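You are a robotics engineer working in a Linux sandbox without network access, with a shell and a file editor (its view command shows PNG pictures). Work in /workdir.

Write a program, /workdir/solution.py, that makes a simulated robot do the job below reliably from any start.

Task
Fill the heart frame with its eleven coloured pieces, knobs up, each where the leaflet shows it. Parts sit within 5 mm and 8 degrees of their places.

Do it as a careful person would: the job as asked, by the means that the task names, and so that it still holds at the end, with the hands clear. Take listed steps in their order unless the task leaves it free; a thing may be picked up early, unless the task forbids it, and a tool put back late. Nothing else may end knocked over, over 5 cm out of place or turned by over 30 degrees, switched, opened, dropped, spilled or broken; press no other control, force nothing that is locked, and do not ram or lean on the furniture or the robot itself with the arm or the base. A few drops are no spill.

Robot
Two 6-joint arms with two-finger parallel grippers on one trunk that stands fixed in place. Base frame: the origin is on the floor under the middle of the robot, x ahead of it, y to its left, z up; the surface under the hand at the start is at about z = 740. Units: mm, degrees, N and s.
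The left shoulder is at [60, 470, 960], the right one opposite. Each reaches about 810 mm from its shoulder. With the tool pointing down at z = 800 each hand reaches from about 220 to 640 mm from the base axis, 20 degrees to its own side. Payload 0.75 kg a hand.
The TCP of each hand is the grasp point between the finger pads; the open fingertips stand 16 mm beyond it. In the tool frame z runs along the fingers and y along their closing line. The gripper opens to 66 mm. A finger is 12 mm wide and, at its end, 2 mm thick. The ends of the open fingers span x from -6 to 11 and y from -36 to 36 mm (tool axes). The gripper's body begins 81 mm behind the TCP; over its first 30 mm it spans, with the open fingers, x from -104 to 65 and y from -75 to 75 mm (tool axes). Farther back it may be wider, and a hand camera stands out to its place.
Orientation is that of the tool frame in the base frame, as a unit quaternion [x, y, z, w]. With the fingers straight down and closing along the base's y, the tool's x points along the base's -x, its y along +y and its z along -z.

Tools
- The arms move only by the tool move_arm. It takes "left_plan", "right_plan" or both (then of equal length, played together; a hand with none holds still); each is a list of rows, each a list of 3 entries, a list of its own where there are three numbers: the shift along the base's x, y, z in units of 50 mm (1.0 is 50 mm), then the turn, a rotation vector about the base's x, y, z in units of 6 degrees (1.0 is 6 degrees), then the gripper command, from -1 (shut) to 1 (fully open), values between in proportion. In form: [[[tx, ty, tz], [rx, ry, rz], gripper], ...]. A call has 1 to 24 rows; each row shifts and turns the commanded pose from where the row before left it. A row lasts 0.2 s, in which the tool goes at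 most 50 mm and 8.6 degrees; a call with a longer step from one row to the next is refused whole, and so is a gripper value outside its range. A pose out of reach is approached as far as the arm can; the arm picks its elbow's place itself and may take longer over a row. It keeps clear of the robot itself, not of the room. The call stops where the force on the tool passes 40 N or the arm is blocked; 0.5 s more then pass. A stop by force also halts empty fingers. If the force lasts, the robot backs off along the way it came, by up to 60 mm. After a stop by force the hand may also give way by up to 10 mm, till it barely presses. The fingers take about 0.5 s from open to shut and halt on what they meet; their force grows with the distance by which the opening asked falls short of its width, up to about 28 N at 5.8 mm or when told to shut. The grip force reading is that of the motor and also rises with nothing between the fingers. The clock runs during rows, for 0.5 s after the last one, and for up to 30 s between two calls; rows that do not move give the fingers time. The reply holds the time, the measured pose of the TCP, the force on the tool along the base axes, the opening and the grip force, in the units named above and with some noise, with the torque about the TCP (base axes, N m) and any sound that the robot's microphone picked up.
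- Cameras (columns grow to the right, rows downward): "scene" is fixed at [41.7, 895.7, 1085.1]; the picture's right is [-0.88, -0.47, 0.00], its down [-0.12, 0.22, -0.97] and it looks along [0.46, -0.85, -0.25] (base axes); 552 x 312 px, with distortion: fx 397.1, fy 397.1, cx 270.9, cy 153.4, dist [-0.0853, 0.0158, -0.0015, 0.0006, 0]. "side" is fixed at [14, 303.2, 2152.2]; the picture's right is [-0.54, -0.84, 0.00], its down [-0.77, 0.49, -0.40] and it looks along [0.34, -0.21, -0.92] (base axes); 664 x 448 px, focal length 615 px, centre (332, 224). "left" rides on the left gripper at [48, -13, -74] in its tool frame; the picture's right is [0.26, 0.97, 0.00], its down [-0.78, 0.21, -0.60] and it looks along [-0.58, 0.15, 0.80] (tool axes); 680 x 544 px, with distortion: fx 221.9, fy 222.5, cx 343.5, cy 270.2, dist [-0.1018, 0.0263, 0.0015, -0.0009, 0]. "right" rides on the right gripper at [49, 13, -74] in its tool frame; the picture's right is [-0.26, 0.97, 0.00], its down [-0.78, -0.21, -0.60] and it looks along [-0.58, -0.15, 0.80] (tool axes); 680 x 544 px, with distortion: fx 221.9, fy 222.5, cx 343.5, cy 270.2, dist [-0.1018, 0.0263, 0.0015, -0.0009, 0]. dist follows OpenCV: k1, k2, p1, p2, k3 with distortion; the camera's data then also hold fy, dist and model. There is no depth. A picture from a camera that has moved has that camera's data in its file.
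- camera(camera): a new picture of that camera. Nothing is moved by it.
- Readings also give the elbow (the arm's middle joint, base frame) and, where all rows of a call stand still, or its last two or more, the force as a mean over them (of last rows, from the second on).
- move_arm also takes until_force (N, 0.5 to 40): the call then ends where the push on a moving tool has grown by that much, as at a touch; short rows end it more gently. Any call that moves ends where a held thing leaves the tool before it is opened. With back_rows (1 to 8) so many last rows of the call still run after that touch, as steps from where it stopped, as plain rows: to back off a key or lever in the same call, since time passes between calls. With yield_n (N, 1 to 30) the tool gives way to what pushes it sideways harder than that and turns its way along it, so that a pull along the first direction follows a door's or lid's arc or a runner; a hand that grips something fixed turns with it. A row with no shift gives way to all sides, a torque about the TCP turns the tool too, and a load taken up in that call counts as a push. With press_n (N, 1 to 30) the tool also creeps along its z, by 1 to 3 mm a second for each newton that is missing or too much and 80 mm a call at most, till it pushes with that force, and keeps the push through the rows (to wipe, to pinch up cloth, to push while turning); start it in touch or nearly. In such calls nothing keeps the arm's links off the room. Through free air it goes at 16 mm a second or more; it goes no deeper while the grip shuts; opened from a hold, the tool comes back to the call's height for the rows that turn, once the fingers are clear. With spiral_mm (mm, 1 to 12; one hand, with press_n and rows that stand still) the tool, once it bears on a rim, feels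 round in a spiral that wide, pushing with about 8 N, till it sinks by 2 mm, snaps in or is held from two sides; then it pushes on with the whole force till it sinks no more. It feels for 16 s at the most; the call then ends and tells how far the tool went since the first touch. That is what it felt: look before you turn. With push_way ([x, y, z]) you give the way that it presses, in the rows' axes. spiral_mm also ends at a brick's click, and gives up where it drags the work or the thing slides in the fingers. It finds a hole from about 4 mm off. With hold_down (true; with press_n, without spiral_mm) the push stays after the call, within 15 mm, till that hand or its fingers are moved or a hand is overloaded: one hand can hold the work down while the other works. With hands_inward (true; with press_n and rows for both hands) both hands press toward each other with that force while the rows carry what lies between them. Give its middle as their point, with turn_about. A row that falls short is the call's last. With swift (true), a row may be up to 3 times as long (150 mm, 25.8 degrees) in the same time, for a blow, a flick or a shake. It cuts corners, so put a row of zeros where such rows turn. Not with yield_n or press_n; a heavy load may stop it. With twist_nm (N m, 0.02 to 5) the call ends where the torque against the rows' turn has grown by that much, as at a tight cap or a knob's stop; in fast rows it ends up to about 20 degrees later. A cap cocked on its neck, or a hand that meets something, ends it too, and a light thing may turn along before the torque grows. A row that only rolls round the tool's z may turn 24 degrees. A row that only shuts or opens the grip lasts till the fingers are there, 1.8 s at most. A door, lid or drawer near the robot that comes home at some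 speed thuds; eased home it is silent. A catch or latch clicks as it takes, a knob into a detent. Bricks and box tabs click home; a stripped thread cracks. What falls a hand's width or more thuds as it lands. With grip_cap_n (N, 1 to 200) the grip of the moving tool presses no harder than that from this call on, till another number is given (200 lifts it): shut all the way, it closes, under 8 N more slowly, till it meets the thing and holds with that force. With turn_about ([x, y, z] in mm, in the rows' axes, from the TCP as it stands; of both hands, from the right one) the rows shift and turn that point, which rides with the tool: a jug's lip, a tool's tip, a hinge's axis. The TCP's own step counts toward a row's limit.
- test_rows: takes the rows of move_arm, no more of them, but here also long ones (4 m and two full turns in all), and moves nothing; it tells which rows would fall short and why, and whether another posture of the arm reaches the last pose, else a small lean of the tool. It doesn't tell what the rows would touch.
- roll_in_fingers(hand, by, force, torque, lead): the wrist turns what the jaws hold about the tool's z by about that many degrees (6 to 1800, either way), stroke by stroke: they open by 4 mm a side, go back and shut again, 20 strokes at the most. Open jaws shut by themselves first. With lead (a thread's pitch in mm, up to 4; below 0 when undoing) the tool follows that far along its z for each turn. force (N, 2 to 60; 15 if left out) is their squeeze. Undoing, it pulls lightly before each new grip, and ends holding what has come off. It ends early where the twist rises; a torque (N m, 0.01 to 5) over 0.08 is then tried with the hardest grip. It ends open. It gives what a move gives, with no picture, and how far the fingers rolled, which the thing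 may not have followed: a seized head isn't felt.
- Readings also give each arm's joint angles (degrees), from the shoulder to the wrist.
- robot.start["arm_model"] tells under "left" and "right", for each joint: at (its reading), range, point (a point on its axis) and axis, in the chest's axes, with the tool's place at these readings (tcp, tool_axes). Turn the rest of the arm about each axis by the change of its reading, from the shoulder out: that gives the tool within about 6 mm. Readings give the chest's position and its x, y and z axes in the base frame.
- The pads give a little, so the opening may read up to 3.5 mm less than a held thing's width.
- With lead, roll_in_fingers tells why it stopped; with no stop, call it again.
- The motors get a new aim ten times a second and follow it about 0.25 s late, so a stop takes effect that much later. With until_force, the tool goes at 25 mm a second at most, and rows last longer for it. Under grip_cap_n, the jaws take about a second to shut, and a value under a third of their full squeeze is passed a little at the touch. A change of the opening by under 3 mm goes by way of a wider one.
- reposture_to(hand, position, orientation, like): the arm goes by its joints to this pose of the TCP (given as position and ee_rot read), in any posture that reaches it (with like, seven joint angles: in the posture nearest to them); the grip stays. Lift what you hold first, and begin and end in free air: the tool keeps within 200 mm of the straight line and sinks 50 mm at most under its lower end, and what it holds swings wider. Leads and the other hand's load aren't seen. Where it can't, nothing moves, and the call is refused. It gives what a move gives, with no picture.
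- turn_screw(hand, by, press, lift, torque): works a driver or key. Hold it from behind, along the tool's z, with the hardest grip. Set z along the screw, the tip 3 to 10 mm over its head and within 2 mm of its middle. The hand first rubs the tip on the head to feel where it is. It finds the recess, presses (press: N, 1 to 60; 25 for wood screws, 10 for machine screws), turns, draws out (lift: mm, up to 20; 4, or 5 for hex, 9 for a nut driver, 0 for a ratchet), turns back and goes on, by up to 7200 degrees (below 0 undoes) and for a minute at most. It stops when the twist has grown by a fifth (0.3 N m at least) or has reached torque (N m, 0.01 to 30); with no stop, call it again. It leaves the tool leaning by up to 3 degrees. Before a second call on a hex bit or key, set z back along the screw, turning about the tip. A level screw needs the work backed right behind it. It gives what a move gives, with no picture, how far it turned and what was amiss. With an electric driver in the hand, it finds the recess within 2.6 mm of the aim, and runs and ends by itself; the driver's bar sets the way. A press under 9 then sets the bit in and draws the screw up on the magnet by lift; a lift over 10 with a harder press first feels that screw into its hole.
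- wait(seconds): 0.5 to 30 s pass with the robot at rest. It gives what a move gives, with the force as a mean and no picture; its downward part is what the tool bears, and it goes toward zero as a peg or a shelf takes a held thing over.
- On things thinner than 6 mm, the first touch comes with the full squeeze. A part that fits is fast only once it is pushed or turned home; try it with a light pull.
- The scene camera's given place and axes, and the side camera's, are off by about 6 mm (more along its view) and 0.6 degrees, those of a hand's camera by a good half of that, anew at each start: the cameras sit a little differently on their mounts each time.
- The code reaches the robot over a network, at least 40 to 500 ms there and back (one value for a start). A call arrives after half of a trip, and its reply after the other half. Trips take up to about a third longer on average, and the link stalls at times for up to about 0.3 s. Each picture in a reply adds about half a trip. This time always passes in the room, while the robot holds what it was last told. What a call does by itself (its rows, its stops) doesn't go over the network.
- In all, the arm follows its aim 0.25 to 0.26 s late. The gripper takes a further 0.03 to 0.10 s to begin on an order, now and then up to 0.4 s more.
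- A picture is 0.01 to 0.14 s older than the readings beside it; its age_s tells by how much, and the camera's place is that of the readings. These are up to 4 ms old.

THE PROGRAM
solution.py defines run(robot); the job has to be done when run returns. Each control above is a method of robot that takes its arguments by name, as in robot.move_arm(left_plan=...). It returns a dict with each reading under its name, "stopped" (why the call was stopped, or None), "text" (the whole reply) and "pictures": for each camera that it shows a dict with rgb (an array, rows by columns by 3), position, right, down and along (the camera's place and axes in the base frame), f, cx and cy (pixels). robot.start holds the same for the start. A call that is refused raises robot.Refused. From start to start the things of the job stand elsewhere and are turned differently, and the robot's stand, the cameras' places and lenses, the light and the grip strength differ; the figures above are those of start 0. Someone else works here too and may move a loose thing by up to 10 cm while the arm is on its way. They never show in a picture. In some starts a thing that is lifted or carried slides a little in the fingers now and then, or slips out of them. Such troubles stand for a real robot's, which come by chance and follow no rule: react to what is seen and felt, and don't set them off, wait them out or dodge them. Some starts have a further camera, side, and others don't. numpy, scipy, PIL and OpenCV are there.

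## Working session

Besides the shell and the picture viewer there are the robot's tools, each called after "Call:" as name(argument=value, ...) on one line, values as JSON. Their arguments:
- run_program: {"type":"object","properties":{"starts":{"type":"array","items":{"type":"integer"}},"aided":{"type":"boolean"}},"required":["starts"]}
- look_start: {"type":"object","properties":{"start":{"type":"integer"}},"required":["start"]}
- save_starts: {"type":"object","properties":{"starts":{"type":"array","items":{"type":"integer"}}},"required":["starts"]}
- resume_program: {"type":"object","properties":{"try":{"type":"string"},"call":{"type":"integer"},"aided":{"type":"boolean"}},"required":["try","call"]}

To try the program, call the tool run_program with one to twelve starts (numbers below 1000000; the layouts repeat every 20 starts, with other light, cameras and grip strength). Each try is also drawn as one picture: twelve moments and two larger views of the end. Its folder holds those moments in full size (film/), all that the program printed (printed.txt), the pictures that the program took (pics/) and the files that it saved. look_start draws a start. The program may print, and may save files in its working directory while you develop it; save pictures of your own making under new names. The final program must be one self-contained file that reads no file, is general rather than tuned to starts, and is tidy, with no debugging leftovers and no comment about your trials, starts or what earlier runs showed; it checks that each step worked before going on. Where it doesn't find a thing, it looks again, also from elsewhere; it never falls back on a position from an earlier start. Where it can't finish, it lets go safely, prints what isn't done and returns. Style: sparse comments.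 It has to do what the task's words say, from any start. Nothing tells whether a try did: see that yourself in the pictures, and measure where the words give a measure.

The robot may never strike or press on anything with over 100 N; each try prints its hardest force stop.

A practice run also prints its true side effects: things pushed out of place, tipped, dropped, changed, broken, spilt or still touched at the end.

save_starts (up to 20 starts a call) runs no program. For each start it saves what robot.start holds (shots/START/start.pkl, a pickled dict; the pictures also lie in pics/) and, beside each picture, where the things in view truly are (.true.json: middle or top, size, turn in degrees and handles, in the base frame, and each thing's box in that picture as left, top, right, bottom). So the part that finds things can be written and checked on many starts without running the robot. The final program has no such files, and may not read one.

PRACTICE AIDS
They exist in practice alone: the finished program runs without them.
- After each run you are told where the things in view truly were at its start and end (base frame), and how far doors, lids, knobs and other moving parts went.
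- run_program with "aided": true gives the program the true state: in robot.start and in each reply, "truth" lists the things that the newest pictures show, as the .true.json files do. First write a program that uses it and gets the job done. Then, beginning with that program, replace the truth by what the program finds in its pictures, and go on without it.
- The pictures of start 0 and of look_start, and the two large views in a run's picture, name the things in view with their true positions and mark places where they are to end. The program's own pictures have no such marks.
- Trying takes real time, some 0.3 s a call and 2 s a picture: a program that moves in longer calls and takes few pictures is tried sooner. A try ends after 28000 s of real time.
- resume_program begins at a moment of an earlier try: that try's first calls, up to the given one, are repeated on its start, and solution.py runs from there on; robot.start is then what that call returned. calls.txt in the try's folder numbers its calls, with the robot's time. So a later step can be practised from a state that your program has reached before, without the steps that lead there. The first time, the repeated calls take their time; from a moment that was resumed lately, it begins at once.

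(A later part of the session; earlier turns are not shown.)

View /workdir/tmp/a.png

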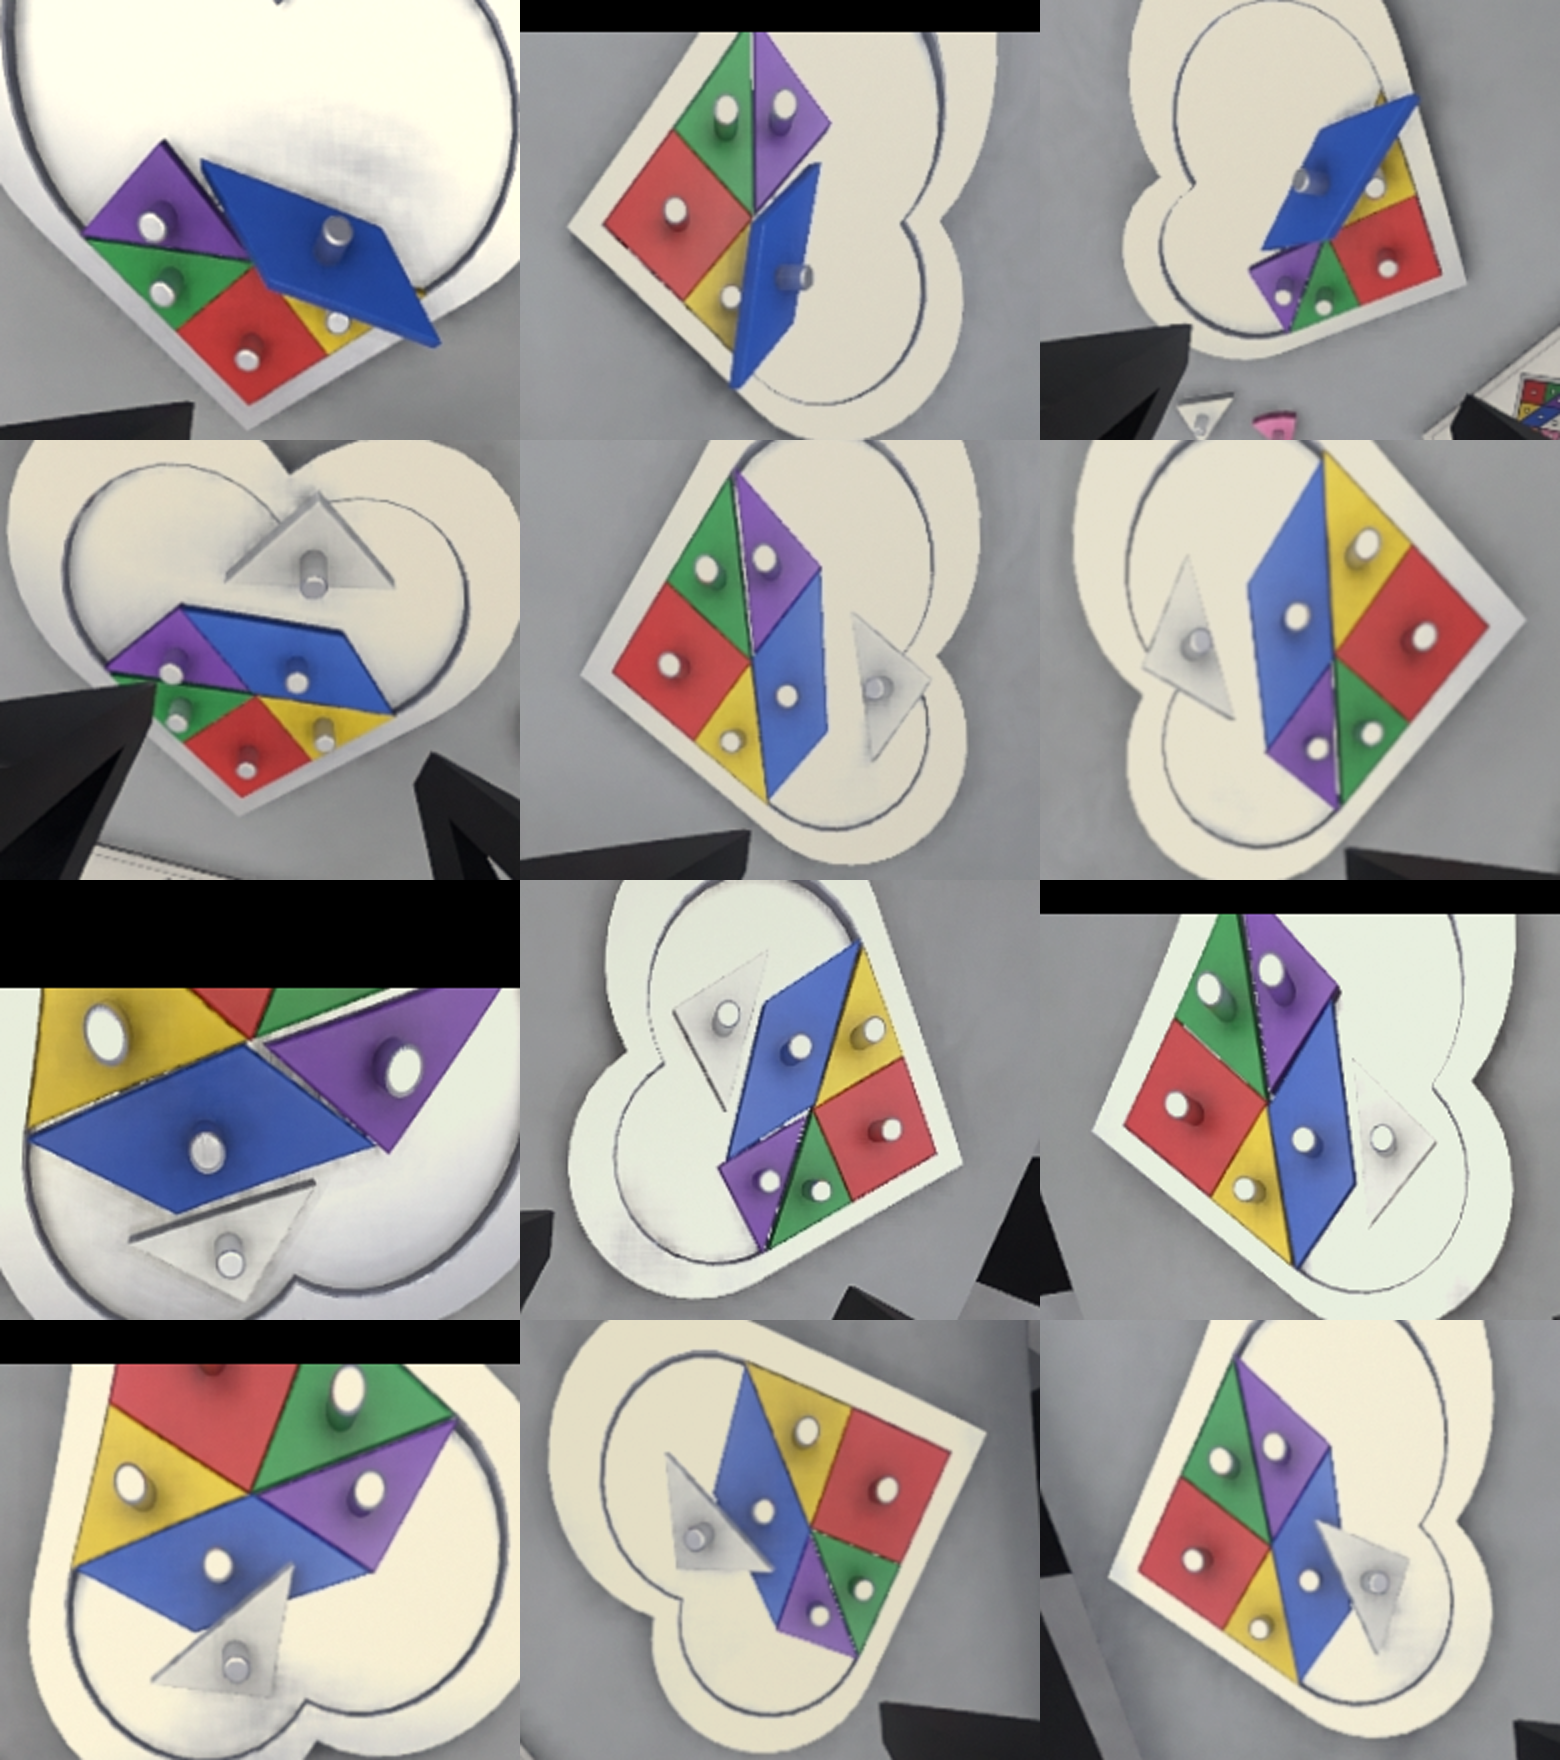

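```bash
cd /workdir && cat build.sh && wc -l src/* && cat src/a_geometry.py src/b_vision.py
```

```text
#!/bin/bash
cd /workdir
if [ "$1" = final ]; then cat src/[a-y]_*.py > solution.py; else cat src/[a-z]_*.py > solution.py; fi
python3 -c "import ast;ast.parse(open('solution.py').read())"
  339 src/a_geometry.py
  272 src/b_vision.py
  300 src/c_world.py
  115 src/d_motion.py
  183 src/e_planner.py
  395 src/f_job.py
   77 src/z_debug.py
 1681 total
"""Fills the heart frame with its eleven pieces, guided by the two hand cameras."""
from collections import Counter
from itertools import product

import cv2
import numpy as np
from numpy.linalg import inv, norm
from scipy.linalg import block_diag
from scipy.ndimage import gaussian_filter1d
from scipy.spatial import ConvexHull
from scipy.spatial.transform import Rotation

DEG = np.pi / 180
HANDS = ("left", "right")
TABLE = 740.0
PLATFORM_FRONT, PLATFORM_TOP = 190.0, 820.0
HOVER, OPENING, RELEASE = 50.0, 36.0, 20.0

POCKET, OUTER, FLOOR, RIM = 58.0, 72.05, 6.0, 14.0
PLATE, KNOB_TOP, KNOB_RADIUS, INSET = 10.0, 28.0, 6.0, 0.5
SHEET_WIDTH, SHEET_DEPTH, SHEET_HEIGHT, STAND_DEPTH = 420.0, 134.0, 265.0, 193.0

# Camera mounts in the tool frame: position and rotation vector in degrees.
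MOUNTS = {
    "left": ((48.5, -13.0, -74.0), (-31.16, -23.94, 72.41)),
    "right": ((48.5, 13.0, -74.0), (-25.66, -33.35, 100.83)),
}
# One finger in the tool frame, y measured from its pad.
FINGER_EDGES = (
    ((7.77, 2.16, 15.96), (18.33, 24.34, -36.0), (0, 1, 0.4), 16),
    ((9.48, -0.08, 15.99), (-1.74, -0.22, 15.68), (0, -0.5, 1), 3),
    ((-1.73, -0.2, 15.65), (-26.18, 6.54, -52.0), (-0.5, -1, 0), 16),
)
FINGER_PARTS = (
    [(9.5, 0, 16), (-1.8, 0, 16), (8, 2.2, 16), (-1.8, 2.2, 16), (20.5, 5.5, -42), (19.5, 26, -40),
     (-26, 6.5, -52), (-26, 28, -52)],
    [(x, y, z) for x, z in ((20, -40), (27, -45), (29.5, -53), (27, -60), (20, -65), (-26, -52), (-20, -65))
     for y in (6, 27)],
    [(x, y, z) for x in (-20, 21) for y in (7, 28) for z in (-60, -85)],
)
PAD = np.array([2.5, 0, 9.0])
TOP, FOOT, KNOB = range(3)


def pose(position=(0, 0, 0), turn=(0, 0, 0)):
    position, turn = np.broadcast_arrays(np.asarray(position, float), np.asarray(turn, float))
    result = np.zeros(position.shape[:-1] + (4, 4))
    result[..., :3, :3] = Rotation.from_rotvec(turn.reshape(-1, 3).copy()).as_matrix().reshape(turn.shape + (3,))
    result[..., :3, 3] = position
    result[..., 3, 3] = 1
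    return result


def about(axis, angle):
    return pose(turn=np.multiply.outer(angle, np.eye(3)["xyz".index(axis)]))


def flat(x, y, z, yaw=0.0):
    return pose(np.stack(np.broadcast_arrays(x, y, z), -1)) @ about("z", yaw)


def moved(start, step):
    return start @ pose(step[..., :3], step[..., 3:])


def twist(transform):
    return np.r_[transform[:3, 3], Rotation.from_matrix(transform[:3, :3]).as_rotvec()]


def adjoint(transform):
    turn = transform[:3, :3]
    return np.block([[turn, np.cross(transform[:3, 3], turn.T).T], [np.zeros((3, 3)), turn]])


def place(transform, points):
    return points @ np.swapaxes(transform[..., :3, :3], -1, -2) + transform[..., None, :3, 3]


def heading(transform):
    return np.arctan2(-transform[..., 0, 1], transform[..., 1, 1])


def tilt(transform):
    return np.arccos(np.clip(transform[2, 2], -1, 1))


def wrap(angle):
    return (angle + np.pi) % (2 * np.pi) - np.pi


def ramp(value, low, high):
    return np.clip((value - low) / (high - low), 0, 1)


def spread(shift, height, lean, yaw):
    return np.diag(np.square([shift, shift, height, lean * DEG, lean * DEG, yaw * DEG]))


def lifted(points, height):
    return np.c_[points, np.full(len(points), float(height))]


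def arc(centre, radius, first, last, step=11.25):
    angles = np.linspace(first, last, round(abs(last - first) / step) + 1) * DEG
    return [tuple(p) for p in centre + radius * np.c_[np.cos(angles), np.sin(angles)]]


def heart(radius):
    u = radius / np.sqrt(2)
    return np.array([(0, -2 * u)] + arc((u, u), radius, -45, 135) + arc((-u, u), radius, 45, 225)[1:])


def heart_distance(points, radius):
    u = radius / np.sqrt(2)
    x, y = np.abs(points[..., 0]), points[..., 1]
    return np.minimum((x + np.abs(y)) / np.sqrt(2), np.hypot(x - u, y - u)) - radius


def outward(polygon):
    along = np.roll(polygon, -1, 0) - polygon
    return np.c_[along[:, 1], -along[:, 0]] / norm(along, axis=1)[:, None]


def shrunk(polygon, by):
    after = outward(polygon)
    before = np.roll(after, 1, 0)
    return polygon - by * (after + before) / (1 + (after * before).sum(1))[:, None]


def centroid(polygon):
    following = np.roll(polygon, -1, 0)
    areas = polygon[:, 0] * following[:, 1] - polygon[:, 1] * following[:, 0]
    return areas @ (polygon + following) / (3 * areas.sum())


def hull(points):
    return np.unique(ConvexHull(points).equations.round(5), axis=0)


def prism(polygon, low, high):
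    return hull(np.vstack([lifted(polygon, low), lifted(polygon, high)]))


def outside(planes, points):
    return (points @ planes[:, :-1].T + planes[:, -1]).max(-1)


def crossed(planes, eye, points):
    """Whether the lines from the eye to the points pass through a convex solid."""
    start = planes[:, :3] @ eye + planes[:, 3]
    slope = (points - eye) @ planes[:, :3].T
    share = -start / np.where(np.abs(slope) < 1e-9, 1e-9, slope)
    enter = np.where(slope < -1e-9, share, 0).max(1).clip(0)
    leave = np.where(slope >= -1e-9, share, 1).min(1).clip(None, 1)
    return enter < leave


def edge_marks(polygon, height, kind, spacing, facing=1):
    """Samples along an outline: point, direction, outward normal, kind, length."""
    rows = []
    for a, b, normal in zip(polygon, np.roll(polygon, -1, 0), facing * outward(polygon)):
        length = norm(b - a)
        margin = 2.0 if length > 20 else 0.0
        count = max(1, round((length - 2 * margin) / spacing))
        step = (length - 2 * margin) / count
        way = (b - a) / length
        rows += [[*(a + way * (margin + step * (i + 0.5))), height, *way, 0, *normal, 0, kind, step]
                 for i in range(count)]
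    return np.array(rows)


def line_marks(a, b, normal, count):
    a, b = np.array(a, float), np.array(b, float)
    length = norm(b - a)
    return np.array([[*(a + (b - a) * t), *((b - a) / length), *normal, TOP, length / count]
                     for t in np.linspace(0.08, 0.88, count)])


def hue_saturation(rgb):
    a = rgb[..., 0] - (rgb[..., 1] + rgb[..., 2]) / 2
    b = (rgb[..., 1] - rgb[..., 2]) * 0.866
    return np.arctan2(b, a), np.hypot(a, b) / (rgb.max(-1) + 0.05)


def greyness(rgb):
    return ramp(hue_saturation(rgb)[1], 0.3, 0.15)


class Piece:
    """A tile with its knob; the origin is under the knob, the axes are the frame's when in place."""
    evidence, wall, bevel, face = 12, PLATE, 0.5, PLATE

    def __init__(self, tile, colour, snug, symmetry=1):
        tile = np.array(tile, float)
        self.slot = centroid(tile)
        self.outline = shrunk(tile, INSET) - self.slot
        self.radius = norm(self.outline, axis=1).max()
        normals = outward(self.outline)
        self.sides = np.c_[normals, -(normals * self.outline).sum(1)]
        self.colour, self.snug = np.array(colour), np.array(snug, float)
        self.hue, self.saturation = hue_saturation(self.colour)
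        self.value, self.grey = max(colour), self.saturation < 0.1
        self.twins = about("z", np.arange(symmetry) * 2 * np.pi / symmetry)
        cap = np.array(arc((0, 0), KNOB_RADIUS, 0, 330, 30))
        self.marks = np.vstack([edge_marks(shrunk(self.outline, -0.15), PLATE - 0.75, TOP, 4),
                                edge_marks(shrunk(self.outline, 0.3), 0.8, FOOT, 4),
                                edge_marks(shrunk(cap, 0.75), KNOB_TOP - 0.9, KNOB, 4)])
        self.plate = prism(self.outline, 0.3, PLATE - 0.7)
        self.knob = prism(cap * 1.15, PLATE, KNOB_TOP + 0.5)

    def tinted(self, rgb):
        hue, saturation = hue_saturation(rgb)
        return (ramp(np.abs(wrap(hue - self.hue)), 30 * DEG, 15 * DEG)
                * ramp(saturation, 0.2 * self.saturation, 0.5 * self.saturation))

    def likeness(self, rgb):
        value = rgb.max(-1)
        if not self.grey:
            return self.tinted(rgb) * ramp(np.abs(np.log((value + 0.01) / self.value)), 0.6, 0.3)
        if self.value < 1:
            return greyness(rgb) * ramp(value, 0.9, 0.55)
        return greyness(rgb) * ramp(rgb.mean(-1), 1.0, 1.25)

    def gate(self, inner, outer, rise, crease, kind):
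        if not self.grey:
            trust = self.tinted(inner) * np.where(crease, rise < 0, 1 - 0.7 * self.tinted(outer))
        elif self.value < 1:
            trust = greyness(inner) * np.where(rise < 0, ramp(outer.max(-1), 0.8, 0.5) * (kind == TOP), ~crease)
        else:
            trust = greyness(inner) * np.where(np.where(kind == TOP, rise < 0, rise > 0), 1, 0.75 * ~crease)
        return np.where(kind == KNOB, greyness(inner), trust)


class Frame:
    """The origin is under the middle of the heart's square, y points to the lobes."""
    evidence, wall, bevel, face = 30, RIM - FLOOR, 0.0, RIM
    outline = heart(OUTER)
    radius = norm(outline, axis=1).max()
    marks = np.vstack([edge_marks(shrunk(outline, -0.4), RIM, TOP, 7),
                       edge_marks(shrunk(heart(POCKET), -INSET), FLOOR, FOOT, 9, facing=-1)])

    @staticmethod
    def gate(inner, outer, rise, crease, kind):
        return greyness(inner) * greyness(outer)


class Leaflet:
    """The origin is the middle of the sheet's foot, x points to its back."""
    evidence, wall, bevel = 8, 0.0, 0.0
    corners = np.array([(0, -0.5, 0), (0, 0.5, 0), (1, 0.5, 1), (1, -0.5, 1)]) * (
        SHEET_DEPTH, SHEET_WIDTH, SHEET_HEIGHT)
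    marks = np.vstack([line_marks(corners[0], corners[1], (-0.45, 0, -0.9), 30),
                       line_marks(corners[1], corners[2], (0, 1, 0), 20),
                       line_marks(corners[0], corners[3], (0, -1, 0), 20)])
    solid = hull(np.vstack([corners, corners[:2] + (STAND_DEPTH, 0, 0)]))

    @staticmethod
    def gate(inner, outer, rise, crease, kind):
        return greyness(inner) * (rise < 0)


class Fingers:
    evidence, wall, bevel = 30, 0.0, 0.0
    parts = [hull(np.array(part, float)) for part in FINGER_PARTS]

    def __init__(self, opening):
        one = np.vstack([line_marks(*edge) for edge in FINGER_EDGES])
        one[:, 1] += opening / 2
        self.marks = np.vstack([one, one * (1, -1, 1, 1, -1, 1, 1, -1, 1, 1, 1)])
        half = [planes @ pose((0, -opening / 2, 0)) for planes in self.parts]
        self.solids = half + [planes * (1, -1, 1, 1) for planes in half]

    @staticmethod
    def gate(inner, outer, rise, crease, kind):
        return ramp(inner.max(-1), 0.5, 0.35) * (rise > 0)


def leaflet_pieces():
    """The pieces in the leaflet's order: tile, colour against the table's, way to push it snug."""
    r, u = POCKET, POCKET / np.sqrt(2)
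    left, right = (-u, u), (u, u)
    return {
        "red square": Piece([(0, -2 * u), (u, -u), (0, 0), (-u, -u)], (1.2, 0.37, 0.36), (0, -1), 4),
        "green triangle": Piece([(-2 * u, 0), (-u, -u), (0, 0)], (0.39, 0.87, 0.5), (0, -1)),
        "yellow triangle": Piece([(0, 0), (u, -u), (2 * u, 0)], (1.32, 1.2, 0.5), (0, -1)),
        "purple triangle": Piece([(-2 * u, 0), (0, 0), left], (0.73, 0.51, 0.98), (-0.3, -1)),
        "blue rhomboid": Piece([(0, 0), (2 * u, 0), right, left], (0.4, 0.6, 1.13), (-0.3, -1), 2),
        "white triangle": Piece([left, right, (0, 2 * u)], (1.4, 1.4, 1.36), (0, -1)),
        "brown quadrant": Piece([left] + arc(left, r, 135, 225), (0.84, 0.59, 0.46), (-0.4, -0.9)),
        "orange quadrant": Piece([right] + arc(right, r, -45, 45), (1.35, 0.78, 0.33), (0.4, -0.9)),
        "black quadrant": Piece([left] + arc(left, r, 45, 135), (0.41, 0.41, 0.42), (0, 0)),
        "teal wedge": Piece([right] + arc(right, r, 45, 90), (0.42, 0.84, 0.84), (1, 0)),
        "pink wedge": Piece([right] + arc(right, r, 90, 135), (1.35, 0.82, 1.05), (0, 0)),
    }


PIECES = leaflet_pieces()
SHAPES = {"frame": Frame, "leaflet": Leaflet, **PIECES}


class Kinematics:
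    """Waist, shoulder, elbow and a spherical wrist; angles in radians, poses may be stacked."""

    def __init__(self, start, hand):
        model = start["arm_model"][hand]
        points = np.array(model["point"], float)
        self.shoulder = points[1] + start["chest position"]
        self.upper, self.fore = norm(points[3] - points[1]), norm(points[5] - points[3])
        self.hand = norm(model["tcp"] - points[5])

    def wrist(self, tool):
        return tool[..., :3, 3] - self.hand * tool[..., :3, 2] - self.shoulder

    def joints(self, tool):
        wrist = self.wrist(tool)
        length = norm(wrist, axis=-1).clip(50, self.upper + self.fore - 0.01)
        waist = np.arctan2(wrist[..., 1], wrist[..., 0])
        shoulder = (np.arctan2(norm(wrist[..., :2], axis=-1), wrist[..., 2])
                    - np.arccos((self.upper ** 2 + length ** 2 - self.fore ** 2) / (2 * self.upper * length)))
        elbow = np.arccos((length ** 2 - self.upper ** 2 - self.fore ** 2) / (2 * self.upper * self.fore))
        rest = about("y", -shoulder - elbow) @ about("z", -waist) @ tool
        return np.stack([waist, shoulder, elbow, np.arctan2(rest[..., 1, 2], rest[..., 0, 2]),
                         np.arccos(rest[..., 2, 2].clip(-1, 1)), np.arctan2(rest[..., 2, 1], -rest[..., 2, 0])], -1)

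    def chain(self, joints):
        link, links = pose(self.shoulder), []
        for axis, angle, length in zip("zyyzyz", joints, (0, self.upper, self.fore, 0, 0, self.hand)):
            links.append(link)
            link = link @ about(axis, angle) @ pose((0, 0, length))
        return links, link

    def tool(self, joints):
        return self.chain(joints)[1]

    def jacobian(self, joints):
        """The tool's twist in its own axes for each joint."""
        links, tool = self.chain(joints)
        back = inv(tool)
        return np.array([adjoint(back @ link)[:, 3 + "xyz".index(axis)] for axis, link in zip("zyyzyz", links)]).T


class View:
    """A hand camera's picture, balanced so that the table is about (1, 1, 1)."""

    def __init__(self, hand, picture, reading, opening):
        self.hand, self.reading, self.fingers = hand, reading, Fingers(opening)
        self.focal = np.array([picture["f"], picture.get("fy", picture["f"])])
        self.centre = np.array([picture["cx"], picture["cy"]])
        self.distortion = np.array(picture.get("dist", [0] * 5), float)
        rgb = np.asarray(picture["rgb"], np.float32)
        self.size = np.array(rgb.shape[1::-1])
        table = self.commonest_grey(rgb[:int(0.55 * self.size[1]):4, ::4].reshape(-1, 3).clip(1))
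        self.rgb, self.ceiling = rgb / table, 255 / table
        self.free = np.ones(rgb.shape[:2], np.float32)

    @staticmethod
    def commonest_grey(samples):
        value = samples.max(1)
        lit = samples[(value >= 0.4 * np.percentile(value, 80)) & (value <= max(249, np.percentile(value, 30)))]
        tints, cast = np.log(lit / lit[:, 1:2]), np.zeros(3)
        for width in (0.3, 0.2, 0.12, 0.08, 0.05):
            weights = np.exp(-0.5 * np.square((tints - cast) / width).sum(1)) + 1e-12
            cast = weights @ tints / weights.sum()
        return np.float32(np.exp(cast) * np.median(lit[weights > 0.3 * weights.max(), 1])).clip(20)

    def mask_fingers(self, mount):
        columns, rows = self.size // 4
        pixels = np.stack(np.meshgrid(np.arange(columns), np.arange(rows)), -1).reshape(-1, 1, 2) * 4 + 1.5
        matrix = np.array([[self.focal[0], 0, self.centre[0]], [0, self.focal[1], self.centre[1]], [0, 0, 1]])
        rays = place(mount, 300 * lifted(cv2.undistortPoints(pixels, matrix, self.distortion)[:, 0], 1))
        hidden = np.any([crossed(planes, mount[:3, 3], rays) for planes in self.fingers.solids], 0)
        hidden = cv2.resize(hidden.reshape(rows, columns).astype(np.float32), tuple(self.size))
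        self.free = (cv2.dilate(hidden, np.ones((5, 5))) < 0.5).astype(np.float32)

    def project(self, points):
        x, y = np.moveaxis(points[..., :2] / points[..., 2:].clip(1), -1, 0).clip(-4, 4)
        k1, k2, p1, p2, k3 = self.distortion
        r2 = x * x + y * y
        gain = 1 + r2 * (k1 + r2 * (k2 + r2 * k3))
        return self.centre + self.focal * np.stack([x * gain + 2 * p1 * x * y + p2 * (r2 + 2 * x * x),
                                                    y * gain + 2 * p2 * x * y + p1 * (r2 + 2 * y * y)], -1)

    def colours(self, pixels):
        return cv2.remap(self.rgb, pixels.astype(np.float32), None, cv2.INTER_LINEAR, borderMode=cv2.BORDER_REPLICATE)

    def clear(self, pixels):
        return cv2.remap(self.free, pixels.astype(np.float32), None, cv2.INTER_NEAREST)


class Trace:
    """Edges found across a shape's expected outline, and how a twist of the shape would shift that outline."""

    def __init__(self, view, shape, relative, hidden, prior):
        marks = shape.marks
        points, along, normal, kind, length = marks[:, :3], marks[:, 3:6], marks[:, 6:9], marks[:, 9], marks[:, 10]
        seen = place(relative, points)
        pixels = view.project(seen)

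        def flow(step):
            return (view.project(seen + 0.05 * step @ relative[:3, :3].T) - pixels) / 0.05

        way = flow(along)
        scale = norm(way, axis=1) + 1e-9
        across = np.c_[way[:, 1], -way[:, 0]] / scale[:, None]
        slope = np.stack([(flow(axis) * across).sum(1) for axis in np.eye(3)], 1)
        sign = np.sign((slope * normal).sum(1))[:, None]
        across, slope = across * sign, slope * sign
        wall = -slope[:, 2] * shape.wall
        usable = np.where(kind == FOOT, wall > 1.5, (kind == KNOB) | (wall < 1.5) | (wall > 3))
        usable &= (seen[:, 2] > 15) & (view.clear(pixels[None])[0] > 0) & ~hidden(points, kind)
        usable &= ((pixels > 4) & (pixels < view.size - 5)).all(1)
        self.count = int(usable.sum())
        if self.count < 6:
            return
        self.pixels, self.across, self.kind = pixels[usable], across[usable], kind[usable]
        self.slope = np.c_[slope, np.cross(points, slope)][usable]
        weight = (np.minimum(length * scale, 12) / 12 * np.where(kind == KNOB, 0.4, 1))[usable]
        self.extent = (length * scale)[usable & (kind == TOP)].sum()
        self.share = length[usable & (kind == TOP)].sum() / length[kind == TOP].sum()
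        self.weight = weight * min(1, shape.evidence / weight.sum())
        self.doubt = np.sqrt(np.einsum("ni,ij,nj->n", self.slope, prior, self.slope))
        reach = int(np.clip(3 * self.doubt.max(), 3, 30)) + 3
        offsets = np.arange(-reach, reach + 0.25, 0.5)
        lines = self.pixels[:, None] + offsets[:, None] * self.across[:, None]
        aside = self.across[:, None, ::-1] * (1, -1)
        profile = sum(view.colours(lines + k * aside) for k in (-1, 0, 1)) / 3
        self.inside = profile[:, len(offsets) // 2 - 6]
        change = 2 * gaussian_filter1d(profile, 1.4, axis=1, order=1, mode="nearest")
        size = norm(change, axis=2) / np.sqrt(3)
        before, after = np.roll(size, 1, 1), np.roll(size, -1, 1)
        crease = ((kind == TOP) & (wall > 3))[usable, None]
        self.faint = crease[:, 0] | (self.kind == KNOB)
        trust = shape.gate(np.roll(profile, 4, 1), np.roll(profile, -4, 1), change.sum(2), crease, self.kind[:, None])
        strength = trust * size ** 2 / (size ** 2 + 0.015 ** 2) * (size > before) * (size >= after) * view.clear(lines)
        strength *= 0.7 + 0.3 * size / (size + 0.06)
        strength[:, :4] = strength[:, -4:] = 0
        peaks = offsets + 0.25 * (before - after) / np.minimum(before - 2 * size + after, -1e-9)
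        peaks -= crease * shape.bevel * (slope * ((0, 0, 1) - normal)).sum(1)[usable, None]
        best = np.argsort(-strength, 1)[:, :5]
        self.peaks, self.strength = np.take_along_axis(peaks, best, 1), np.take_along_axis(strength, best, 1)

    def match(self, steps, width):
        """For each twist and sample: how well it meets an edge, and where that edge is."""
        miss = self.peaks - (steps @ self.slope.T)[..., None]
        fits = self.strength * np.exp(-0.5 * (miss / width) ** 2)
        best = fits.argmax(2)
        samples = np.arange(self.count)
        return fits.max(2), self.peaks[samples, best]

    def settle(self, steps, origin, stiffness, widths):
        for width in widths:
            fits, peaks = self.match(steps, width)
            weights = fits * self.weight / max(0.5, width / 2) ** 2
            information = np.einsum("kn,ni,nj->kij", weights, self.slope, self.slope)
            pull = (weights * peaks) @ self.slope + stiffness @ origin
            steps = np.linalg.solve(information + stiffness, pull[..., None])[..., 0]
        return steps, information


class Fit:
    """The twist that best lays a shape's outline on a picture's edges, given its prior covariance."""

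    def __init__(self, view, shape, relative, prior, hidden):
        self.quality = self.extent = self.share = self.knob = 0.0
        self.prior, stiffness = prior, inv(prior)
        trace = Trace(view, shape, relative, lambda p, k: hidden(np.eye(4), p, k), prior)
        if trace.count < 6:
            return
        width = max(1.2, np.median(trace.doubt) / 2.5)
        draws = np.random.default_rng(0).normal(0, 1.25, (1200 if width > 1.2 else 150, 6))
        steps = np.vstack([np.zeros(6), draws @ np.linalg.cholesky(prior).T])

        def merit(steps, width):
            return 4 * trace.match(steps, width)[0] @ trace.weight - 0.5 * ((steps @ stiffness) * steps).sum(1)

        steps = steps[np.r_[0, np.argsort(-merit(steps, width))[:24]]]
        steps = trace.settle(steps, np.zeros(6), stiffness, np.geomspace(width, 1, 7))[0]
        self.step = steps[merit(steps, 1).argmax()]
        for widths in ((2, 1.5, 1.2, 1), (1, 1, 0.8)):
            shift = moved(np.eye(4), self.step)
            trace = Trace(view, shape, relative @ shift, lambda p, k: hidden(shift, p, k), np.zeros((6, 6)))
            if trace.count < 6:
                return
            steps, information = trace.settle(np.zeros((1, 6)), -self.step, stiffness, widths)
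            self.step = twist(moved(shift, steps[0]))
        matches, knob = trace.match(steps, 1.5)[0][0], trace.kind == KNOB
        self.quality = np.average(matches, weights=trace.weight * np.where(trace.faint, 0.3, 1))
        self.knob = matches[knob].mean() if knob.any() else 0.6
        self.face = trace.inside[trace.kind == TOP]
        self.information, self.extent, self.share = information[0], trace.extent, trace.share
        self.surprise = np.sqrt(self.step @ stiffness @ self.step)


class Plan:
    """A picture redrawn as seen from above, for one height; rows run along x, columns along y."""
    cell = 2.0

    def __init__(self, world, view, height, centre, half):
        self.x, self.y = (np.arange(c - h, c + h, self.cell) for c, h in zip(centre, half))
        self.points = np.stack(np.broadcast_arrays(self.x[:, None], self.y, height), -1)
        camera = world.camera(view)
        seen = place(inv(camera), self.points)
        pixels = view.project(seen)
        away = self.points - camera[:3, 3]
        self.valid = view.clear(pixels) * (seen[..., 2] > 15) * (norm(away, axis=2) < -2.6 * away[..., 2])
        self.rgb, self.ceiling = view.colours(pixels), view.ceiling

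    def even_out(self):
        """Divides by the table's own brightness nearby."""
        grey = np.where(self.valid > 0, self.rgb.mean(2), 1)
        coarse = cv2.medianBlur((grey[::4, ::4] * 128).clip(40, 255).astype(np.uint8), 17)
        self.rgb = self.rgb / cv2.resize(coarse / np.float32(128), grey.shape[::-1])[..., None].clip(0.7, 1.4)

    def edges(self):
        """Edge strength as a complex number with twice the edge's angle."""
        grey = cv2.GaussianBlur(self.rgb.mean(2), (0, 0), 0.8)
        slope = (cv2.Sobel(grey, -1, 0, 1) + 1j * cv2.Sobel(grey, -1, 1, 0)) / 8
        return slope ** 2 / (np.abs(slope) ** 2 + 0.012 ** 2) * cv2.erode(self.valid, np.ones((5, 5), np.uint8))

    def stamp(self, outline, yaw, half):
        image = np.zeros((2 * half + 1, 2 * half + 1), np.uint8)
        corners = place(about("z", yaw), lifted(outline, 0))[:, 1::-1] / self.cell + half
        cv2.fillPoly(image, [np.round(corners * 16).astype(np.int32)], 255, cv2.LINE_AA, 4)
        return image / np.float32(255)


def correlate(image, kernel):
    return cv2.filter2D(np.float32(image), -1, np.float32(kernel), borderType=cv2.BORDER_CONSTANT)


def summit(score):
    return np.unravel_index(score.argmax(), score.shape)


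def has_colour(piece, samples, ceiling):
    """Whether no other coloured piece suits the samples better, in somewhat more or less light."""
    tone, light = np.median(samples, 0), np.linspace(0.8, 1.2, 5)
    misses = {other: norm(np.minimum(np.outer(light, other.colour), ceiling) - tone, axis=1).min() + (other.tinted(tone) == 0)
              for other in PIECES.values() if not other.grey}
    return piece.grey or min(misses, key=misses.get) is piece


def piece_guesses(plan, piece, allowed):
    """Likely places of a piece: blobs of its colour, then the turns at which its outline covers them."""
    like = np.float32(piece.likeness(plan.rgb) * plan.valid * allowed)
    blobs = cv2.GaussianBlur(like, (0, 0), 4) - cv2.GaussianBlur(like, (0, 0), 14)
    half, slack = int(piece.radius / plan.cell) + 6, 10
    padded = np.pad(like, half + slack)
    yaws = np.arange(0, 360, 10) * DEG
    stamps = [plan.stamp(piece.outline, yaw, half) for yaw in yaws]
    guesses = []
    for _ in range(10 if piece.grey else 4):
        row, column = summit(blobs)
        if blobs[row, column] < (0.04 if piece.grey else 0.15):
            break
        near = np.s_[max(0, row - 15):row + 15, max(0, column - 15):column + 15]
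        blobs[max(0, row - 20):row + 20, max(0, column - 20):column + 20] = 0
        if not has_colour(piece, plan.rgb[near][like[near] >= 0.5 * like[near].max()], plan.ceiling):
            continue
        patch = padded[row:row + 2 * (half + slack) + 1, column:column + 2 * (half + slack) + 1]
        scores = np.array([cv2.matchTemplate(patch, stamp, cv2.TM_CCOEFF_NORMED) for stamp in stamps])
        least = max(0.4, scores.max() - 0.1)
        for _ in range(3):
            turn, i, j = summit(scores)
            if scores[turn, i, j] < least:
                break
            x, y = plan.points[row, column, :2] + (np.array([i, j]) - slack) * plan.cell
            guesses.append((scores[turn, i, j], x, y, yaws[turn]))
            scores[np.abs(wrap(yaws - yaws[turn])) < 35 * DEG] = 0
    return sorted(guesses, reverse=True)[:5]


def frame_guesses(plan):
    edges = plan.edges()
    edges = [cv2.GaussianBlur(np.float32(part), (0, 0), 1.5)[::2, ::2] for part in (edges.real, edges.imag)]
    marks = np.vstack([edge_marks(heart(radius), 0, TOP, 4) for radius in (OUTER, POCKET)])
    half = int(Frame.radius / plan.cell / 2) + 2
    guesses = []
    for yaw in np.arange(0, 360, 5) * DEG:
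        turn = np.exp(1j * yaw)
        cells = (marks[:, 0] + 1j * marks[:, 1]) * turn / plan.cell / 2
        kernel = np.zeros((2 * half + 1, 2 * half + 1), complex)
        np.add.at(kernel, (np.round(cells.real).astype(int) + half, np.round(cells.imag).astype(int) + half),
                  ((marks[:, 6] + 1j * marks[:, 7]) * turn) ** 2 / len(marks))
        score = correlate(edges[0], kernel.real) + correlate(edges[1], kernel.imag)
        row, column = summit(score)
        guesses.append((score[row, column], plan.x[2 * row], plan.y[2 * column], yaw))
    return sorted(guesses, reverse=True)[:3]


def leaflet_guesses(plans):
    """The sheet's foot is a straight edge of known length, bright on its far side."""
    total = count = 0
    for plan in plans:
        grey = cv2.GaussianBlur(plan.rgb.min(2), (0, 0), 1.5)
        rise = np.roll(grey, -4, 0) - np.roll(grey, 4, 0)
        valid = cv2.erode(plan.valid, np.ones((11, 11), np.uint8))
        total, count = total + valid * np.tanh(rise / 0.15), count + valid
    rise = np.float32(total / (count + 0.5))[::2, ::2]
    cell = 2 * Plan.cell
    along = np.arange(-0.6 * SHEET_WIDTH, 0.6 * SHEET_WIDTH, cell)
    half = len(along) // 2 + 2
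    guesses = []
    for yaw in np.arange(-40, 41, 1.5) * DEG:
        kernel = np.zeros((2 * half + 1, 2 * half + 1))
        cells = np.round(np.outer((-np.sin(yaw), np.cos(yaw)), along) / cell).astype(int) + half
        np.add.at(kernel, tuple(cells), np.where(np.abs(along) < SHEET_WIDTH / 2, 1, -1.5) * cell / SHEET_WIDTH)
        score = correlate(rise, kernel)
        row, column = summit(score)
        guesses.append((score[row, column], plans[0].x[2 * row], plans[0].y[2 * column], yaw))
    return sorted(guesses, reverse=True)[:3]
```

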